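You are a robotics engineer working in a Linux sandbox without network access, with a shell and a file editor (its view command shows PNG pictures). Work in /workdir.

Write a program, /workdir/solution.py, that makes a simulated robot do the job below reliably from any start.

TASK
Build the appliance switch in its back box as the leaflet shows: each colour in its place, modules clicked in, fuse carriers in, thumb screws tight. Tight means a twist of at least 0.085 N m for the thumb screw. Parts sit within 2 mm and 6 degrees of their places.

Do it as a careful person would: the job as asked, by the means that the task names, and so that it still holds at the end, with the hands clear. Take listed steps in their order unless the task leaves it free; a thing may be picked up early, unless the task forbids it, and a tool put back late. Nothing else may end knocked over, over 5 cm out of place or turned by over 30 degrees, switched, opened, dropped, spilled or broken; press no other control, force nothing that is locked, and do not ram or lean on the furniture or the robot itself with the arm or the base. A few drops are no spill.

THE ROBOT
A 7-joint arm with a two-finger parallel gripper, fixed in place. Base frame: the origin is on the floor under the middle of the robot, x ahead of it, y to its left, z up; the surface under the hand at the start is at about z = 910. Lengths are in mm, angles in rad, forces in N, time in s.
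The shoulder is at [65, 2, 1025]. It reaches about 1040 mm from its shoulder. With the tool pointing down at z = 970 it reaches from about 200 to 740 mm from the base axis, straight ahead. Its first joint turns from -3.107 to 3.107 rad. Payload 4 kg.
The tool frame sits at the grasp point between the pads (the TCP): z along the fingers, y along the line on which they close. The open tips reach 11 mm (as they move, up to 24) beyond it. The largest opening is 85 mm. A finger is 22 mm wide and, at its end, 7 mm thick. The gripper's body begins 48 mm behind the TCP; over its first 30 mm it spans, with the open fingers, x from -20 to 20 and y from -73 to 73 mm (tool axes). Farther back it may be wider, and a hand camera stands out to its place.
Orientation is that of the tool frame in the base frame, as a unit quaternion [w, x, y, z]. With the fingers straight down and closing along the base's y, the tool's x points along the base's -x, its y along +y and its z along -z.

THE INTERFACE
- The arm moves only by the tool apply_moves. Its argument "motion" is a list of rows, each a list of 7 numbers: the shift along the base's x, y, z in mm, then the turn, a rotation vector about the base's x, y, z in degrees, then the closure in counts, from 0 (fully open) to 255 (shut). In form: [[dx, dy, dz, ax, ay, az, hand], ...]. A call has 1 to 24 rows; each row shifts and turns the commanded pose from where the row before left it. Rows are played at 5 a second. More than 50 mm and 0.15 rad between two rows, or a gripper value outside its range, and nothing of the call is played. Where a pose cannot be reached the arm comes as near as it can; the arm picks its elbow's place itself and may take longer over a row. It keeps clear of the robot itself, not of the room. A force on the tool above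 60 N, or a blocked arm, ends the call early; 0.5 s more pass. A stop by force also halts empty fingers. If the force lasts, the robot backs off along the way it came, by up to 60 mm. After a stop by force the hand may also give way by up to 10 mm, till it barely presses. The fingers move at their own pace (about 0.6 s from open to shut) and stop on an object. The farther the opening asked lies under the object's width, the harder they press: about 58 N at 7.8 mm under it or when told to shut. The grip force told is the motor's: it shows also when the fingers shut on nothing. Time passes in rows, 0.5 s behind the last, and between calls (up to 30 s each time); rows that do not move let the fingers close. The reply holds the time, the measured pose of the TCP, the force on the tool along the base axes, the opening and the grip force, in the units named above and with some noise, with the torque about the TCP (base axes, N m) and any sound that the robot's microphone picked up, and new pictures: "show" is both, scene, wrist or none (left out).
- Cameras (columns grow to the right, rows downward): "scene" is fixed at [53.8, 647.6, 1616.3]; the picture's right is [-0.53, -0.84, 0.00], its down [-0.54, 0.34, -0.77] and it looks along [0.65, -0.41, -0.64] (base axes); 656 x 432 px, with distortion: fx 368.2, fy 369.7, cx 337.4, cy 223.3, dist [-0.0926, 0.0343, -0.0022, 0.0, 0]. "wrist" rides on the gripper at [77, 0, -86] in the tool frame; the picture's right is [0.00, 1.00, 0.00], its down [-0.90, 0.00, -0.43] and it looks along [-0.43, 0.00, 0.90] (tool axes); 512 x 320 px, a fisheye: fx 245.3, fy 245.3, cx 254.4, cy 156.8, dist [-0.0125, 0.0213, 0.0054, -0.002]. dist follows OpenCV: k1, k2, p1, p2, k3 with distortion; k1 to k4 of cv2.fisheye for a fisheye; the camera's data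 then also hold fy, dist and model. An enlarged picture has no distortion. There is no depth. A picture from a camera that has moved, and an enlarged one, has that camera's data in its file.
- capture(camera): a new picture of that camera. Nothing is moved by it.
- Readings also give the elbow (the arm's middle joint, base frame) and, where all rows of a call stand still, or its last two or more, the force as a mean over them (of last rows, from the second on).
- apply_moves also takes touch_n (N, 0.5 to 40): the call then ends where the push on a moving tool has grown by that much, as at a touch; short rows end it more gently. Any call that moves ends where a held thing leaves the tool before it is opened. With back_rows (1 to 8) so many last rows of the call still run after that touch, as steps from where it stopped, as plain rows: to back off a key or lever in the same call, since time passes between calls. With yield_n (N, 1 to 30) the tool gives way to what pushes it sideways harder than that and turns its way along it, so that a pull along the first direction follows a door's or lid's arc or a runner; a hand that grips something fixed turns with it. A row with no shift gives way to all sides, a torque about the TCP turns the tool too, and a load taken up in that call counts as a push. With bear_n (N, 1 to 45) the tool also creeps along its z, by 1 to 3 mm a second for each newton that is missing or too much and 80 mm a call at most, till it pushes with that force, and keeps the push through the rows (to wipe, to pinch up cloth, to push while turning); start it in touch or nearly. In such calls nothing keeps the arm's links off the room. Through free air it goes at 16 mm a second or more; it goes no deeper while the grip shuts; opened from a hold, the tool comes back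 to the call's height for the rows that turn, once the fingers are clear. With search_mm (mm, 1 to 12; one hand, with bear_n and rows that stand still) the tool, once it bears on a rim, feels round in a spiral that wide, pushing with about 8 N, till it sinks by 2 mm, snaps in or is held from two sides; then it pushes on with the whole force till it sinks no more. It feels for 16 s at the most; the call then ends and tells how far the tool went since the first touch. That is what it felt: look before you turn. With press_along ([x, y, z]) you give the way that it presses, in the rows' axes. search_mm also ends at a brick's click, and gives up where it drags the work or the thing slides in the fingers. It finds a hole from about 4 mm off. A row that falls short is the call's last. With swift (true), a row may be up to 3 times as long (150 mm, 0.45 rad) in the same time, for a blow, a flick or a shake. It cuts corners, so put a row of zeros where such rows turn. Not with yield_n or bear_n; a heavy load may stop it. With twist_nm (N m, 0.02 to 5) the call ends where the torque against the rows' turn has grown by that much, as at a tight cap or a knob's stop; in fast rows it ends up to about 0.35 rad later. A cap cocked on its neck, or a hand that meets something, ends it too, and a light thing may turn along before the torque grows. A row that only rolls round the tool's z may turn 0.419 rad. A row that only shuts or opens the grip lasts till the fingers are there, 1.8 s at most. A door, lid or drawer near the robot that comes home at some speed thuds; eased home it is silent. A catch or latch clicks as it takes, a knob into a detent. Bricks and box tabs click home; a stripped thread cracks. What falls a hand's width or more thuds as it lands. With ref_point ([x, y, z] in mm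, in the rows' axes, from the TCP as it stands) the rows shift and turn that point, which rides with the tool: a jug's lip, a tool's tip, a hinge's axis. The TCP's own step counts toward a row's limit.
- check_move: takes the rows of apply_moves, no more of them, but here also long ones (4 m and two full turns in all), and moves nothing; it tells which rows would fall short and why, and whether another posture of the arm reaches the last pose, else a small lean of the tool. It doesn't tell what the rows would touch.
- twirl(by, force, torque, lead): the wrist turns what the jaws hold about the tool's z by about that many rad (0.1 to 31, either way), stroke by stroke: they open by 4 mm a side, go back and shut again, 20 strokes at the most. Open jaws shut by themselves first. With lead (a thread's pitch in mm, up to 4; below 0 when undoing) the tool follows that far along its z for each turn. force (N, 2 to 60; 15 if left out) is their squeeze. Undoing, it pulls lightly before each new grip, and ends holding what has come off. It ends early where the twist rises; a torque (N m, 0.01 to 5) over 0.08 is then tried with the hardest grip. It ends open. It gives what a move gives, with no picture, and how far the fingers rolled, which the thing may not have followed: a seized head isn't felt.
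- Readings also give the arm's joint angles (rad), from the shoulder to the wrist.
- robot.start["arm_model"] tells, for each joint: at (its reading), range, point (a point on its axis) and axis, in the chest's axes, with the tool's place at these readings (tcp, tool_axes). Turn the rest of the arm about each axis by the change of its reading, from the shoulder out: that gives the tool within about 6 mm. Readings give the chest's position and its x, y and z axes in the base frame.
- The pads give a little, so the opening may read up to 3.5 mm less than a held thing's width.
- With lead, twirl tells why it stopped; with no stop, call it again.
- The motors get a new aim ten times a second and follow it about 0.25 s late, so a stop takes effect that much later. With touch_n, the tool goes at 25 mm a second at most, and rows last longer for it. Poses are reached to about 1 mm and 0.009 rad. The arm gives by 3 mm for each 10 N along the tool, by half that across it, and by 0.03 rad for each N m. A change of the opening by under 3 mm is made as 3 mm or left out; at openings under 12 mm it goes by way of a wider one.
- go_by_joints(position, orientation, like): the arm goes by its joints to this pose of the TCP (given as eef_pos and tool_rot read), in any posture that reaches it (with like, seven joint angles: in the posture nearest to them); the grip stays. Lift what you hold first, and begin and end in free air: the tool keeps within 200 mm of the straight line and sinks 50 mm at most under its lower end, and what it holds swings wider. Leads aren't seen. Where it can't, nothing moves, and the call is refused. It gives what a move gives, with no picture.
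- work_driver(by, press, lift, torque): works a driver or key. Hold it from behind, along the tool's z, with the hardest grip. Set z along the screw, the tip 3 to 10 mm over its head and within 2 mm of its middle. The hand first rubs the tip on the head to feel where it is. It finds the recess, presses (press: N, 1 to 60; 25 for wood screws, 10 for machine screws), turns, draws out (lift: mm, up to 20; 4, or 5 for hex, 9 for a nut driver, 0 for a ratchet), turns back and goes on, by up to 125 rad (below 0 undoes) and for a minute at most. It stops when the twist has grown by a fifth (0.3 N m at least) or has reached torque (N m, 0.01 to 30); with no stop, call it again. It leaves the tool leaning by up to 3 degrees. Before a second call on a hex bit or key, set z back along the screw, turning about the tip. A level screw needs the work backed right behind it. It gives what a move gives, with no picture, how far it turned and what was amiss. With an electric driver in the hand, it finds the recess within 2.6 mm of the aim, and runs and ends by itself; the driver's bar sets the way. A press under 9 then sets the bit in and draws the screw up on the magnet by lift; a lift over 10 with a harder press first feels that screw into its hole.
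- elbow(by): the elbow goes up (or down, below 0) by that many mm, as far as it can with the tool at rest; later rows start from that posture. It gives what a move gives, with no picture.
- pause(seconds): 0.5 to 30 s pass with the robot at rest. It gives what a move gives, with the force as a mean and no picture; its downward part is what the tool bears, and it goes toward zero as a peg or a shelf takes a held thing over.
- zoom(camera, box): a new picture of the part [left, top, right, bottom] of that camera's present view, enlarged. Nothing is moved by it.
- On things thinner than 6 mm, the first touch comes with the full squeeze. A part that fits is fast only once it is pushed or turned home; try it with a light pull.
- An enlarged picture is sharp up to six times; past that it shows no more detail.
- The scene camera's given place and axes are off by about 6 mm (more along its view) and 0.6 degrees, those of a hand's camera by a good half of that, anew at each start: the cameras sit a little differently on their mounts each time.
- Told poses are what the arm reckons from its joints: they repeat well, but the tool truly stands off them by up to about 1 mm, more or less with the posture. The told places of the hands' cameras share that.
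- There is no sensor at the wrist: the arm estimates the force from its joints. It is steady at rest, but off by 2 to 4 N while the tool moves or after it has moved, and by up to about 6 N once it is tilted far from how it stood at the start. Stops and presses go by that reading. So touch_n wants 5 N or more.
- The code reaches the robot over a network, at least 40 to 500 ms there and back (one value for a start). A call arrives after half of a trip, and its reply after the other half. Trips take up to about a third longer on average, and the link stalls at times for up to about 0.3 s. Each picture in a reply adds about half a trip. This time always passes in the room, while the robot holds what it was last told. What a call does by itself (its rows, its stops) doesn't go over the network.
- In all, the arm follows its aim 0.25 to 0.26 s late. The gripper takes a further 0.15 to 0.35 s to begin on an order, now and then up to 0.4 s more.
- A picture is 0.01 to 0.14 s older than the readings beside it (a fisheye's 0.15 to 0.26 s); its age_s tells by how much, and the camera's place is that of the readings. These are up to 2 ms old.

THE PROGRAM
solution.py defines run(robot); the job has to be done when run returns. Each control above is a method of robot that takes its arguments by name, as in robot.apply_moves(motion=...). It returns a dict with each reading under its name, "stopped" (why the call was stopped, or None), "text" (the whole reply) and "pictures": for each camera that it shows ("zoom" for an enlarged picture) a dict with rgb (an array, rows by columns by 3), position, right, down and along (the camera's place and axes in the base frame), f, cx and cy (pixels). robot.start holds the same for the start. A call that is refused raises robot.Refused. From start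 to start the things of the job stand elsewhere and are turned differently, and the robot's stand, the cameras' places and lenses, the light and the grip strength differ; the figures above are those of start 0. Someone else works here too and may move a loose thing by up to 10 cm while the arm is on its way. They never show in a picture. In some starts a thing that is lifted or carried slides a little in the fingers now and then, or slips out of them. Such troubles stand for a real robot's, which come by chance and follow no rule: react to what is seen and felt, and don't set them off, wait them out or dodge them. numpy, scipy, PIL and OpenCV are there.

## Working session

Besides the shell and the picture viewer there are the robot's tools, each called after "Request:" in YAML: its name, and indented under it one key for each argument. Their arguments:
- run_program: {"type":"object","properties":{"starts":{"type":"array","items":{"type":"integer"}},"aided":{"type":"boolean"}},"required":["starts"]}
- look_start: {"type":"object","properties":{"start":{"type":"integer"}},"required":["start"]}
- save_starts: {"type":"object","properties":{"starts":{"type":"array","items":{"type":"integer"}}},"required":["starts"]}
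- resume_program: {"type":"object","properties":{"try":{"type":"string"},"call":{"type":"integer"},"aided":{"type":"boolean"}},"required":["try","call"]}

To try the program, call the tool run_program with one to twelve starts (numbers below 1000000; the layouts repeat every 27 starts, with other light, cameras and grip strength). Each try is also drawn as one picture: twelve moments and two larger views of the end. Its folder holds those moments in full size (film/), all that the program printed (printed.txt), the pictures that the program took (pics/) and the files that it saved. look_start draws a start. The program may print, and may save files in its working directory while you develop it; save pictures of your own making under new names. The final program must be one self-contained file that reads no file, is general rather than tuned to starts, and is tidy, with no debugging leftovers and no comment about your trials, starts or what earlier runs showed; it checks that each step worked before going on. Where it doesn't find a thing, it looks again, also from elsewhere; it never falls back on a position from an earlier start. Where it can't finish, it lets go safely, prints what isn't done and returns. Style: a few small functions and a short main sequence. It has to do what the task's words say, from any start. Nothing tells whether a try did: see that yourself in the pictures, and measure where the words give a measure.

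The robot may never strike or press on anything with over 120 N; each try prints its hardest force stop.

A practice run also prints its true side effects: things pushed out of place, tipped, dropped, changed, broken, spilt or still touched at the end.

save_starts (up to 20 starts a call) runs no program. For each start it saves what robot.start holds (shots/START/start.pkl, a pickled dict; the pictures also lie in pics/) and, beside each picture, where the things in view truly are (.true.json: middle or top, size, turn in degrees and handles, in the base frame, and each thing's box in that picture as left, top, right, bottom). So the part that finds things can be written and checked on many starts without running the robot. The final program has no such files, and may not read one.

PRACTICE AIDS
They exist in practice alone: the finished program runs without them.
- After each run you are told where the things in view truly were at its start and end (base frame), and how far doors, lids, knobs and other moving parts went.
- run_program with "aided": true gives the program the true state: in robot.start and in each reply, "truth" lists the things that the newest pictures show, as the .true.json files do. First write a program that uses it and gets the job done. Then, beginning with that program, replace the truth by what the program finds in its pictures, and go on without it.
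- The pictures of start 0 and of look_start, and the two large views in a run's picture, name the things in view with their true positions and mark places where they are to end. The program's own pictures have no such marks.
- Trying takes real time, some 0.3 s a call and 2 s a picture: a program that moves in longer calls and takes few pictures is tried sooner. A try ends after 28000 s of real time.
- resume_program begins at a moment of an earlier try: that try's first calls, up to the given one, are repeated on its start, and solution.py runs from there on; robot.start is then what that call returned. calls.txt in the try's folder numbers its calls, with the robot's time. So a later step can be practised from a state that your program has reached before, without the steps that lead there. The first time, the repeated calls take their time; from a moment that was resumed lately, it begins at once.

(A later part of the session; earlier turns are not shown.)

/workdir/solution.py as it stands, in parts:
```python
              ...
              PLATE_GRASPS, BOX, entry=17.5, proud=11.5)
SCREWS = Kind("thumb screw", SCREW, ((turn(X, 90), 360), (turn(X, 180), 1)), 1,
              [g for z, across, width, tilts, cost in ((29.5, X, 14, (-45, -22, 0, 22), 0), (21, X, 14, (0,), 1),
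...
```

```bash
cd /workdir; cp old/solution_030.py solution.py; md5sum solution.py; L=runs/031_start155/log.txt; grep -v "\]    \." $L | grep "take \|put down\|TROUBLE\|nudge\|thumb screw" | grep -v rummage | sed 's/thumb screw/scr/g' | cut -c1-135 | awk -F'[][ ]' '$2>=55' | head -52; grep -A2 "take thumb" $L | grep "\]    \." | cut -c1-120 | head -8
```

```text
c3f75d199041bd6f076427d086de0cfb  solution.py
[55 138s]   seen scr [151.9 162.9   7. ] up [ 0.  1. -0.] m 0.42 s 0.59  | thumb  err [-0.3 -1.  -1.8]
[57 143s] take scr 3.5 left 9.9 [ 0.7  -0.03 -5.87  0.04 -0.12  0.05]
[59 146s] TROUBLE the scr could not be gripped 
[63 157s]   seen scr [156.  166.6   7. ] up [ 0.  1. -0.] m 0.44 s 0.50  | thumb  err [ 0.2 -1.3 -1.8]
[63 157s] plan scr [(0, 34, 3.2), (1, 34, 3.2)] 42
[65 164s]   seen scr [155.9 165.3   6.9] up [ 0.  1. -0.] m 0.40 s 0.62  | thumb  err [-0.8 -2.2 -1.9]
[67 170s] take scr 3.5 left 10.07 [ 1.12 -0.42 -6.    0.04  0.21  0.11]
[69 173s] TROUBLE the scr could not be gripped 
[74 186s] take grid frame 61 left 0.51 [-0.47  0.05 -0.19 -0.22  0.04 -0.02]
[89 216s]   seen scr [159.  166.3   6.9] up [ 0.  1. -0.] m 0.45 s 0.46  | thumb  err [ 0.  -0.7 -1.9]
[89 216s] plan scr [(0, 34, 3.2), (1, 34, 3.2)] 42
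[91 223s]   seen scr [158.9 164.8   6.9] up [-0.  1. -0.] m 0.37 s 0.59  | thumb  err [-1.1 -1.6 -1.9]
[93 228s] take scr 3.5 left 9.79 [ 0.29 -0.3  -5.78  0.09 -0.19  0.02]
[95 231s] TROUBLE the scr could not be gripped 
[102 241s]   seen scr [112.6  45.    7.1] up [0. 1. 0.] m 0.54 s 0.50  | thumb  err [-121.8  -52.1   -1.7]
[114 276s]   seen scr [163.4 166.5   6.8] up [-0.  1. -0.] m 0.25 s 0.61  | thumb  err [ 0.3 -2.7 -2. ]
[116 280s]   seen scr [162.  167.3   6.8] up [-0.  1. -0.] m 0.46 s 0.64  | thumb  err [-0.1 -1.1 -2. ]
[116 280s]   seen scr [112.6  46.4   7.2] up [0. 1. 0.] m 0.32 s 0.54  | thumb  err [-120.7  -51.1   -1.6]
[120 288s]   seen scr [162.3 167.6   6.8] up [-0.  1. -0.] m 0.53 s 0.45  | thumb  err [ 0.3 -1.2 -2. ]
[124 296s]   gone scr [162.3 167.6   6.8] up [-0.  1. -0.] m 0.03 s 0.49  | thumb  err [ 0.3 -1.2 -2. ]
[124 296s]   seen scr [113.1  45.    7.2] up [0. 1. 0.] m 0.48 s 0.46  | thumb  err [-121.5  -52.5   -1.6]
[148 415s]   seen scr [112.6  45.1   7.2] up [0. 1. 0.] m 0.57 s 0.56  | thumb  err [-121.7  -52.1   -1.6]
[150 419s]   seen scr [113.5  45.9   7.2] up [ 0.  1. -0.] m 0.56 s 0.54  | thumb  err [-120.5  -52.1   -1.6]
[150 419s]   new scr [163.7 166.7  11.3] up [ 0.   1.  -0.3] m 0.31 s 0.62  | thumb  err [ 0.7 -2.8  2.5]
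[152 422s]   seen scr [165.4 167.1  11.2] up [ 0.   1.  -0.2] m 0.35 s 0.62  | thumb  err [ 2.2 -3.7  2.4]
[154 426s]   seen scr [163.9 167.6  11.2] up [ 0.   1.  -0.2] m 0.52 s 0.55  | thumb  err [ 1.4 -2.3  2.4]
[156 430s]   seen scr [113.9  46.8   7.2] up [ 0.  1. -0.] m 0.43 s 0.56  | thumb  err [-119.5  -51.8   -1.6]
[158 433s]   seen scr [113.   45.2   7.1] up [ 0.  1. -0.] m 0.48 s 0.50  | thumb  err [-121.4  -52.2   -1.7]
[158 433s]   gone scr [163.9 167.6  11.2] up [ 0.   1.  -0.2] m -0.16 s 0.48  | thumb  err [ 1.4 -2.3  2.4]
[160 438s]   seen scr [115.3  42.6   7. ] up [0. 1. 0.] m 0.46 s 0.48  | thumb  err [-121.6  -55.8   -1.8]
[162 444s]   new scr [162.6 168.3   7. ] up [-0.  1. -0.] m 0.45 s 0.55  | thumb  err [ 1.  -0.9 -1.8]
[162 444s] plan scr [(0, 34, 3.2), (7, 34, 3.2)] 46
[164 451s]   seen scr [162.4 167.5   7. ] up [ 0.  1. -0.] m 0.35 s 0.58  | thumb  err [ 0.3 -1.3 -1.8]
[166 457s] take scr 3.5 left 10.03 [ 0.01  0.15 -6.02  0.09 -0.15 -0.02]
[168 460s] TROUBLE the scr could not be gripped 
[175 470s]   seen scr [113.1  44.3   7.1] up [0. 1. 0.] m 0.56 s 0.54  | thumb  err [-124.   -51.    -1.7]
[187 499s]   seen scr [165.3 165.1   6.9] up [-0.  1. -0.] m 0.21 s 0.61  | thumb  err [-1.4 -3.1 -1.9]
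[189 503s]   seen scr [113.7  46.6   7.1] up [0. 1. 0.] m 0.34 s 0.56  | thumb  err [-121.8  -49.8   -1.7]
[189 503s]   seen scr [164.5 167.    6.8] up [-0.  1. -0.] m 0.51 s 0.62  | thumb  err [-0.6 -1.1 -1.9]
[193 510s]   seen scr [163.3 168.1   6.8] up [-0.  1. -0.] m 0.55 s 0.51  | thumb  err [-0.7  0.5 -2. ]
[197 518s]   seen scr [115.4  44.5   7. ] up [0. 1. 0.] m 0.50 s 0.53  | thumb  err [-122.1  -52.4   -1.8]
[197 518s]   gone scr [163.3 168.1   6.8] up [-0.  1. -0.] m 0.04 s 0.46  | thumb  err [-0.7  0.5 -2. ]
[203 563s]   seen scr [113.   44.2   6.9] up [0. 1. 0.] m 0.66 s 0.60  | thumb  err [-124.   -51.    -1.9]
[203 563s]   new scr [164.7 164.1   6.9] up [ 0.  1. -0.] m 0.29 s 0.56  | thumb  err [-2.5 -3.3 -1.9]
[205 569s]   seen scr [165.3 166.5   7. ] up [ 0.  1. -0.] m 0.57 s 0.57  | thumb  err [-0.4 -2.  -1.8]
[205 569s] plan scr [(0, 34, 3.2), (7, 34, 3.2)] 46
[205 569s] plan scr [(0, 34, 3.2), (7, 34, 3.2)] 46
[205 569s] nudge scr [165.3 166.5   7. ] up [-0.  1. -0.] m 0.57 s 0.57  | thumb  err [-0.4 -2.  -1.8] [ 15.8  -57.88   0.  ] 61.61 Fal
[209 599s] TROUBLE the scr lay where it could not be gripped 
[216 608s]   seen scr [112.8  44.5   6.9] up [0. 1. 0.] m 0.57 s 0.55  | thumb  err [-119.    -7.6    0.1]
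[230 645s]   seen scr [113.7  46.6   6.9] up [0. 1. 0.] m 0.34 s 0.50  | thumb  err [-116.9   -6.8    0.1]
[230 645s]   new scr [191.4 133.6   7.1] up [-0.  1. -0.] m 0.63 s 0.56  | thumb  err [-0.4 -0.7  0.3]
[58 145s]    . ('apply_moves', {}, 1) [611.7, 245.8, 942.0] F [0.2, 0.6, 1.3] op 12.5 q3 -1.18 
[59 146s]    . ('apply_moves', {}, 4) [610.4, 245.5, 1001.9] F [0.1, 1.2, -0.5] op 12.5 q3 -1.18 
[68 171s]    . ('apply_moves', {}, 1) [615.8, 243.1, 942.2] F [1.3, -0.2, 0.7] op 11.9 q3 -0.02 
[69 173s]    . ('apply_moves', {}, 4) [614.9, 242.3, 1001.7] F [0.7, 0.8, 0.5] op 11.9 q3 -0.02 
[94 230s]    . ('apply_moves', {}, 1) [618.0, 239.9, 942.2] F [-0.1, 0.6, 0.3] op 11.9 q3 -0.17 
[95 231s]    . ('apply_moves', {}, 4) [616.5, 239.1, 1001.6] F [0.0, 0.3, 0.4] op 11.9 q3 -0.17 
[167 458s]    . ('apply_moves', {}, 1) [623.2, 237.5, 942.1] F [0.7, 1.6, 1.4] op 11.9 q3 0.58 
[168 460s]    . ('apply_moves', {}, 4) [622.8, 237.6, 1002.6] F [1.6, 1.5, 0.0] op 11.9 q3 0.58 
```

```bash
cd /workdir; md5sum solution.py old/solution_030.py; ls src; wc -l solution.py; ls runs | tail -30
```

```text
c3f75d199041bd6f076427d086de0cfb  solution.py
c3f75d199041bd6f076427d086de0cfb  old/solution_030.py
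a_geom.py
b_shapes.py
c_vision.py
d_arm.py
e_kinds.py
f_room.py
g_sight.py
h_plan.py
i_work.py
j_main.py
z_dev.py
1719 solution.py
028_start135
028_start136
028_start137
028_start138
028_start139
028_start140
028_start143
028_start144
028_start145
028_start146
028_start156
028_start26
029_start119
029_start143
029_start146
029_start38
030_start147
030_start148
030_start149
030_start150
030_start151
030_start153
030_start154
030_start155
030_start157
030_start158
030_start160
030_start173
031_start155
031_start158
```

```bash
cd /workdir; cat src/i_work.py
```

```text
# ---------------------------------------------------------------- handling

def opening_for(cell, part, tool, width):
    """An opening that clears the part, as widely as the things around allow."""
    return width + np.clip(2 * clearance(cell, part, tool, width), 5, 13)


def approach(cell, part, grasp):
    """Hovers at the grasp and looks. Tells whether the part is still as it was taken to be."""
    arm, before, kind = cell.arm, part.T, part.kind
    arm.asked = grasp.width + 13
    cell.travel(backed(part.T @ grasp.T, HOVER))
    observe(cell, arm.view(part.middle, kind.shape.radius + 35), part)
    if part not in cell.parts or part.kind is not kind:
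        raise Trouble(f"the {kind.name} is not where it was")
    (moved, turned), room = apart(before, part.T), clearance(cell, part, part.T @ grasp.T, grasp.width)
    return moved < 6 and turned < 12 and room > 0.3 and way_out(cell, part, grasp)


def take(cell, part, grasp):
    """Grips the part from the hover pose, and lifts it."""
    arm, tool = cell.arm, part.T @ grasp.T
    rows = way_out(cell, part, grasp)
    cell.failed_grips += 1  # until this one is seen to hold
    arm.asked = opening_for(cell, part, tool, grasp.width)
    arm.slide(backed(tool, HOVER - 20), 10)
    left = arm.feel(backed(tool, -4) if beneath(cell, part) else tool, 7)  # on a frame, a shank may lie low
    log('take', part.kind.name, grasp.width, 'left', left, untwist(inv(tool) @ arm.T))  # dev
    if left < (9 if part.kind is SCREWS else 3):
        arm.grip(grasp.width - 9)
    if abs(arm.opening - grasp.width) > 3.5 or arm.asked > grasp.width:
        retreat(arm, grasp.width + 9)
        if part.fallen:
            nudge(cell, part)
        raise Trouble(f"the {part.kind.name} could not be gripped")
    part.T = shift((inv(arm.T) @ tool)[:3, 3] * (1, 0, 1)) @ inv(grasp.T)
    cell.held, cell.grasp = part, grasp
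    cell.parts.remove(part)
    arm.move(rows)
    check_grip(cell)
    cell.failed_grips = 0


def check_grip(cell):
    if cell.held and cell.arm.opening < max(cell.grasp.width - 4.5, 1.5):
        name, cell.held = cell.held.kind.name, None
        raise Trouble(f"the {name} slipped out of the fingers")


def retreat(arm, opening):
    arm.grip(opening)
    arm.slide(backed(arm.aim, HOVER))


def release(cell, T):
    """Lets go of the held part, which comes to lie at T, and backs off."""
    part, cell.held = cell.held, None
    part.T, part.fallen = T, False
    cell.parts.append(part)
    retreat(cell.arm, opening_for(cell, part, cell.arm.T, cell.grasp.width))


def put_down(cell, T):
    arm, tool = cell.arm, T @ inv(cell.held.T)
    cell.travel(raised(tool, 30))
    left = arm.feel(raised(tool, -4))
    if left > 8:
        left = arm.feel(raised(tool, -4), 9)
    log('put down', cell.held.kind.name, left - 4, untwist(inv(cell.bench) @ T))  # dev
    check_grip(cell)
    release(cell, T)


def lay_down(cell):
    places = np.array(resting_places(cell, cell.held, cell.arm.T[:3, 3]))
    tools = places @ inv(cell.held.T)
    for k in effort(tools).argsort():
        if clearance(cell, cell.held, tools[k], cell.grasp.width) > 2 and np.isfinite(effort(tools[k])):
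            return put_down(cell, places[k])
    raise Trouble("there is no place to lay it down")


def line_up(cell, seat):
    """Holds the part over its seat, and fits it and its host to one picture. Gives the seat as it shows there."""
    arm, part, shape = cell.arm, cell.held, cell.held.kind.shape
    host = min((p for p in cell.parts if p.seated and p.kind.shape is part.kind.host),
               key=lambda p: norm(p.middle - seat[:3, 3]))
    cell.travel(raised(seat, part.kind.entry + 20) @ inv(part.T))
    check_grip(cell)
    held = arm.T @ part.T
    view = arm.view((carry(held, shape.middle) + raised(seat, part.kind.entry)[:3, 3]) / 2, shape.radius + 25)
    T, support = likeliest(
        refine([view], shape, backed(arm.T, -slid) @ part.T, (size, 0.2, size, 0.3, 1.5 * size, 0.3), axes=arm.T)
        for slid, size in ((0, 1), (4, 1.5), (0, 3), (9, 2)))
    log('in hand', carry(inv(arm.T) @ T, shape.middle) - carry(part.T, shape.middle), untwist(inv(arm.T) @ T @ inv(part.T))[3:], support)  # dev
    if support < 0.45:
        raise Trouble(f"the {part.kind.name} has turned in the fingers")
    part.T, covers = inv(arm.T) @ T, grown(np.vstack([cell.things(host)[1 + len(FIXTURES):], T @ shape.cuboids]), -0.3)
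    T, support = refine([view], host.kind.shape, host.T, (0.8, 0.8, 0.4, 0.1, 0.1, 0.4), covers, cell.bench)
    log('host', untwist(inv(seat) @ T @ inv(host.T) @ seat), support)  # dev
    return T @ inv(host.T) @ seat if support > 0.3 else seat


def above(cell, tool):
    """How far the tool, with its part still in it, is above this pose."""
    check_grip(cell)
    return cell.arm.T[2, 3] - tool[2, 3]


def find_hole(cell, tool):
    """Lowers the held part toward this tool pose. A screw that misses its hole is tried at spots all round."""
    arm, kind = cell.arm, cell.held.kind
    for aside in [SAME] + [shift(1.6 * turn(Z, angle)[:3, 0]) for angle in range(0, 360, 60) if kind is SCREWS]:
        if aside is not SAME:
            arm.slide(raised(arm.aim, 8))
        arm.slide(raised(aside @ tool, kind.entry + 12))
        arm.feel(raised(aside @ tool, -2))
        log('touch', above(cell, tool), untwist(inv(tool) @ arm.T))  # dev
        if above(cell, tool) > kind.entry + 4:
            raise Trouble(f"something is in the way of the {kind.name}")
        if above(cell, tool) > (1.5 if kind.push else kind.proud + 1):
            arm.bear(min(kind.push, 12) or 6, 5)
            log('bore', above(cell, tool))  # dev
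        if above(cell, tool) < kind.entry - 2.5:
            return
    if kind is not SCREWS:
        arm.bear(10, 8, search_mm=4)
        log('searched', above(cell, tool), untwist(inv(tool) @ arm.T))  # dev


def push_in(cell, tool):
    """Brings the held part down until the tool is at this pose. Tells whether it got there."""
    arm, kind, snapped = cell.arm, cell.held.kind, False
    find_hole(cell, tool)
    if above(cell, tool) < kind.proud + 1 and not kind.push:
        return True
    if kind.push and above(cell, tool) < kind.entry - 2.5:
        snapped = arm.bear(kind.push, 12)
        log('pushed', above(cell, tool), untwist(inv(tool) @ arm.T), snapped)  # dev
    arm.bear(2, 5)
    leave = 8.5 if kind is SCREWS else kind.proud + 1.6  # a screw may rest on the box's lug
    return above(cell, tool) < leave or snapped


def insert(cell, seat):
    """Puts the held part into its seat and lets go."""
    arm, part = cell.arm, cell.held
    for _ in range(3):
        tool = line_up(cell, seat) @ inv(part.T)
        stray = part.kind.push / 45 * unit(seat[:3, 3] - SHOULDER) + tool[:3, 2]  # of an arm that pushes, or is slanted
        if push_in(cell, shift(-stray * (1, 1, 0)) @ tool):
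            log('off middle', carry(inv(seat), (arm.T @ part.T)[:3, 3]))  # dev
            part.seated = True
            return release(cell, seat)
        arm.slide(raised(arm.aim, 25), 10)
    raise Trouble(f"the {part.kind.name} does not go in")


def lose(cell, part, why):
    """Strikes off a part that is not as it should be, so that it is looked for anew."""
    cell.parts.remove(part)
    raise Trouble(f"the {part.kind.name} {why}")


def roomward(cell, part):
    """The best few level moves that give a part more room, each with its merit."""
    obstacles, moves = cell.obstacles(part), []
    walls = obstacles[obstacles[:, 2, 3] + abs(obstacles[:, 2, :3]).sum(1) > lowest(part.cuboids) + 4]
    for angle, length in product(range(0, 360, 30), (30, 60, 90)):
        move = length * turn(Z, angle)[:3, 0]
        rooms = [gap(shift(move * k / 5) @ part.cuboids, walls) for k in range(1, 6)]
        x, y, _ = carry(inv(cell.bench), part.middle + move)
        moves.append((move, rooms[-1] + 15 * min(*rooms, 1) - length / 15 - max(0, 50 - y, abs(x) - 280) / 3))
    return sorted(moves, key=lambda move: -move[1])[:8]


def nudge(cell, part):
    """Moves a part to where it has more room with the shut fingers, which push it from behind or drag it by its top."""
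    arm, obstacles, corners = cell.arm, cell.obstacles(part), carry(part.T, part.kind.shape.corners)
    top, options = corners[corners[:, 2] > corners[:, 2].max() - 3].mean(0), []
    pokes = grasps(0 * Z, Y, 0, -Z, (0, 35))
    for (move, merit), angle, grasp in product(roomward(cell, part), range(0, 360, 30), pokes):
        behind = top + (((corners - top) @ unit(move)).min() - 13) * unit(move) - 5 * Z
        for point, drags in ((behind, False), (top, True)):
            tool = shift(point) @ turn(Z, angle) @ grasp.T
            room = min(gap(body(shift(k * move) @ tool, fingers(0, 0)), obstacles, 3) for k in (0, 0.5, 1))
            options.append((merit + 6 * room - 8 * drags - effort(tool) + cell.random.uniform(0, 4), tool, move, drags))
    tool, move, drags = max(options, key=lambda option: option[0])[1:]
    log('nudge', show(cell, part), move @ cell.bench[:3, :3], max(o[0] for o in options), drags)  # dev
    arm.asked, cell.failed_grips = 0, 0
    cell.travel(backed(tool, 35))
    arm.feel(raised(tool, -6 * drags))
    if drags:
        arm.bear(5, 4)
    arm.feel(shift(move) @ arm.aim, 12)
    arm.slide(backed(arm.aim, 35))
    lose(cell, part, "lay where it could not be gripped")


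def make_room(cell, part, seat):
    """Moves a loose part away from one that cannot be gripped, where that helps; else nudges the part itself."""
    others = [other for other in cell.loose if other is not part and other.kind is not PLATES
              and gap(part.cuboids, other.cuboids, 90) < 90 and not rides(part, other)]
    cleared = copy(cell)
    cleared.parts = [other for other in cell.parts if other not in others]
    if plan(cleared, part, seat):
        for other in sorted(others, key=lambda other: gap(part.cuboids, other.cuboids, 90)):
            if plan(cell, other):
                return move_part(cell, other)
    nudge(cell, part)


def move_part(cell, part, seat=None):
    """Brings a part into its seat, or else to a free place, with as many new grips as that takes."""
    for _ in range(9):
        hop = plan(cell, part, seat)
        if not hop:
            make_room(cell, part, seat)
            continue
        grasp, T, last = hop
        if cell.failed_grips >= 2 and grasp.cost >= AWKWARD:
            nudge(cell, part)
        if not approach(cell, part, grasp):
            continue
        riders = [p for p in cell.loose if rides(p, part)]
        if riders:
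            move_part(cell, riders[0])
            continue
        take(cell, part, grasp)
        if last and seat is not None:
            return insert(cell, raised(T, -part.kind.proud - 1))
        put_down(cell, T)
        if last:
            return
    raise Trouble(f"the {part.kind.name} does not stay as it is put")


# ---------------------------------------------------------------- securing

def from_above(point, width):
    """The upright tool pose with the finger tips at the point and the wrist nearest to the middle of its range."""
    tools = [shift(point) @ turn(Z, angle) @ grasps(0 * Z, Y, width)[0].T for angle in range(0, 360, 15)]
    return min(tools, key=lambda T: abs(joints_for(T)[6]))


def standing(cell, part, view):
    """How far a part that was put in stands above its seat, by a picture."""
    covers = grown(cell.things(part), -0.3)
    T, support = likeliest(refine([view], part.kind.shape, raised(part.T, z), (0.8, 0.8, 2, 1, 1, 0.6), covers)
                           for z in (0, 5, 10, 15))
    log('stands', part.kind.name, untwist(inv(part.T) @ T), support)  # dev
    if support < 0.45:
        lose(cell, part, "is not in its place")
    return T[2, 3] - part.T[2, 3]


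def touch_top(cell, part):
    """Sets the shut fingers on the middle of a part's top. Gives their height when the part is home."""
    tool = from_above(carry(part.T, part.kind.shape.corners[:, 2].max() * Z), 0)
    tool = min((pose(part.T[:3, :3], tool[:3, 3]) @ turn(Z, angle) @ turn(X, 180) for angle in (0, 180)),
               key=lambda T: apart(T, tool)[1])
    cell.arm.asked = 0
    cell.travel(raised(tool, 35))
    cell.arm.feel(raised(tool, -4))
    return tool[2, 3]


def press_home(cell, part):
    """Presses on a part, and feels whether it is home."""
    arm, level = cell.arm, touch_top(cell, part)
    for radius in (2, 3, 0):
        if arm.T[2, 3] > level + 1:
            arm.bear(part.kind.push or 15, 10)
        part.felt = arm.T[2, 3] - level
        log('pressed', part.felt)  # dev
        if part.felt < 1.8 or not radius:
            break
        arm.wiggle(5, radius)
    arm.slide(raised(arm.aim, HOVER))
    if not -3 < part.felt < 1.8:
        lose(cell, part, "is not home")


def grip_head(cell, screw, tool):
    arm = cell.arm
    arm.asked = 36
    arm.slide(backed(tool, 22))
    if arm.feel(tool, 7) < 2:
        arm.grip(8)
    log('screw gripped', arm.opening, untwist(inv(tool) @ arm.T))  # dev
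    if abs(arm.opening - 14) > 3:
        retreat(arm, 36)
        lose(cell, screw, "does not stand in its hole")


def settle(cell, screw, tool):
    """Feels whether a screw has sunk into the box's lug. If not, rights it from two sides and feels for the hole."""
    arm, plate = cell.arm, next(part for part in cell.parts if part.kind is PLATES)
    for radius in (1, 1.5, 2, 2.5, 0):
        level = touch_top(cell, screw) + plate.felt
        screw.felt = arm.T[2, 3] - level
        log('screw felt', screw.felt)  # dev
        arm.slide(raised(arm.aim, 12))
        if screw.felt < SCREWS.proud + 1.8:
            return
        if radius:
            grip_head(cell, screw, tool @ turn(Z, 90))
            arm.grip(36)
            grip_head(cell, screw, tool)
            arm.wiggle(4, radius)
            log('screw wiggled', untwist(inv(tool) @ arm.T))  # dev
            arm.bear(2, 3)
            retreat(arm, 36)
    lose(cell, screw, "does not find its thread")


def tighten(cell, screw):
    """Turns a thumb screw until it is tight at two tries in a row."""
    arm, tool, stops = cell.arm, from_above(carry(screw.T, 30 * Z), 14), 0
    settle(cell, screw, tool)
    grip_head(cell, screw, tool)
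    for _ in range(7):
        stopped = arm.read(arm.robot.twirl(by=12.5, force=15, torque=0.13, lead=0.8))
        stops, arm.asked = stops + 1 if stopped and "twist" in stopped else 0, arm.opening
        log('twirled', stops, untwist(inv(tool) @ arm.T))  # dev
        if stops == 2 or arm.opening < 14:
            break
        if arm.T[2, 3] < tool[2, 3] - 3:
            arm.slide(raised(arm.aim, 3))
    arm.slide(raised(arm.aim, HOVER))
    arm.unwind()
    arm.straighten()
    if stops < 2:
        raise Trouble("the thumb screw does not get tight")


def secure(cell, part):
    """Sees to it that a part that was put in is home, and a screw tight."""
    if part.kind is SCREWS:
        tighten(cell, part)
    view = None if part.kind.proud else overview(cell)
    if not view or standing(cell, part, view) > 1.8:
        press_home(cell, part)
        view = overview(cell)
    cell.before = view
```

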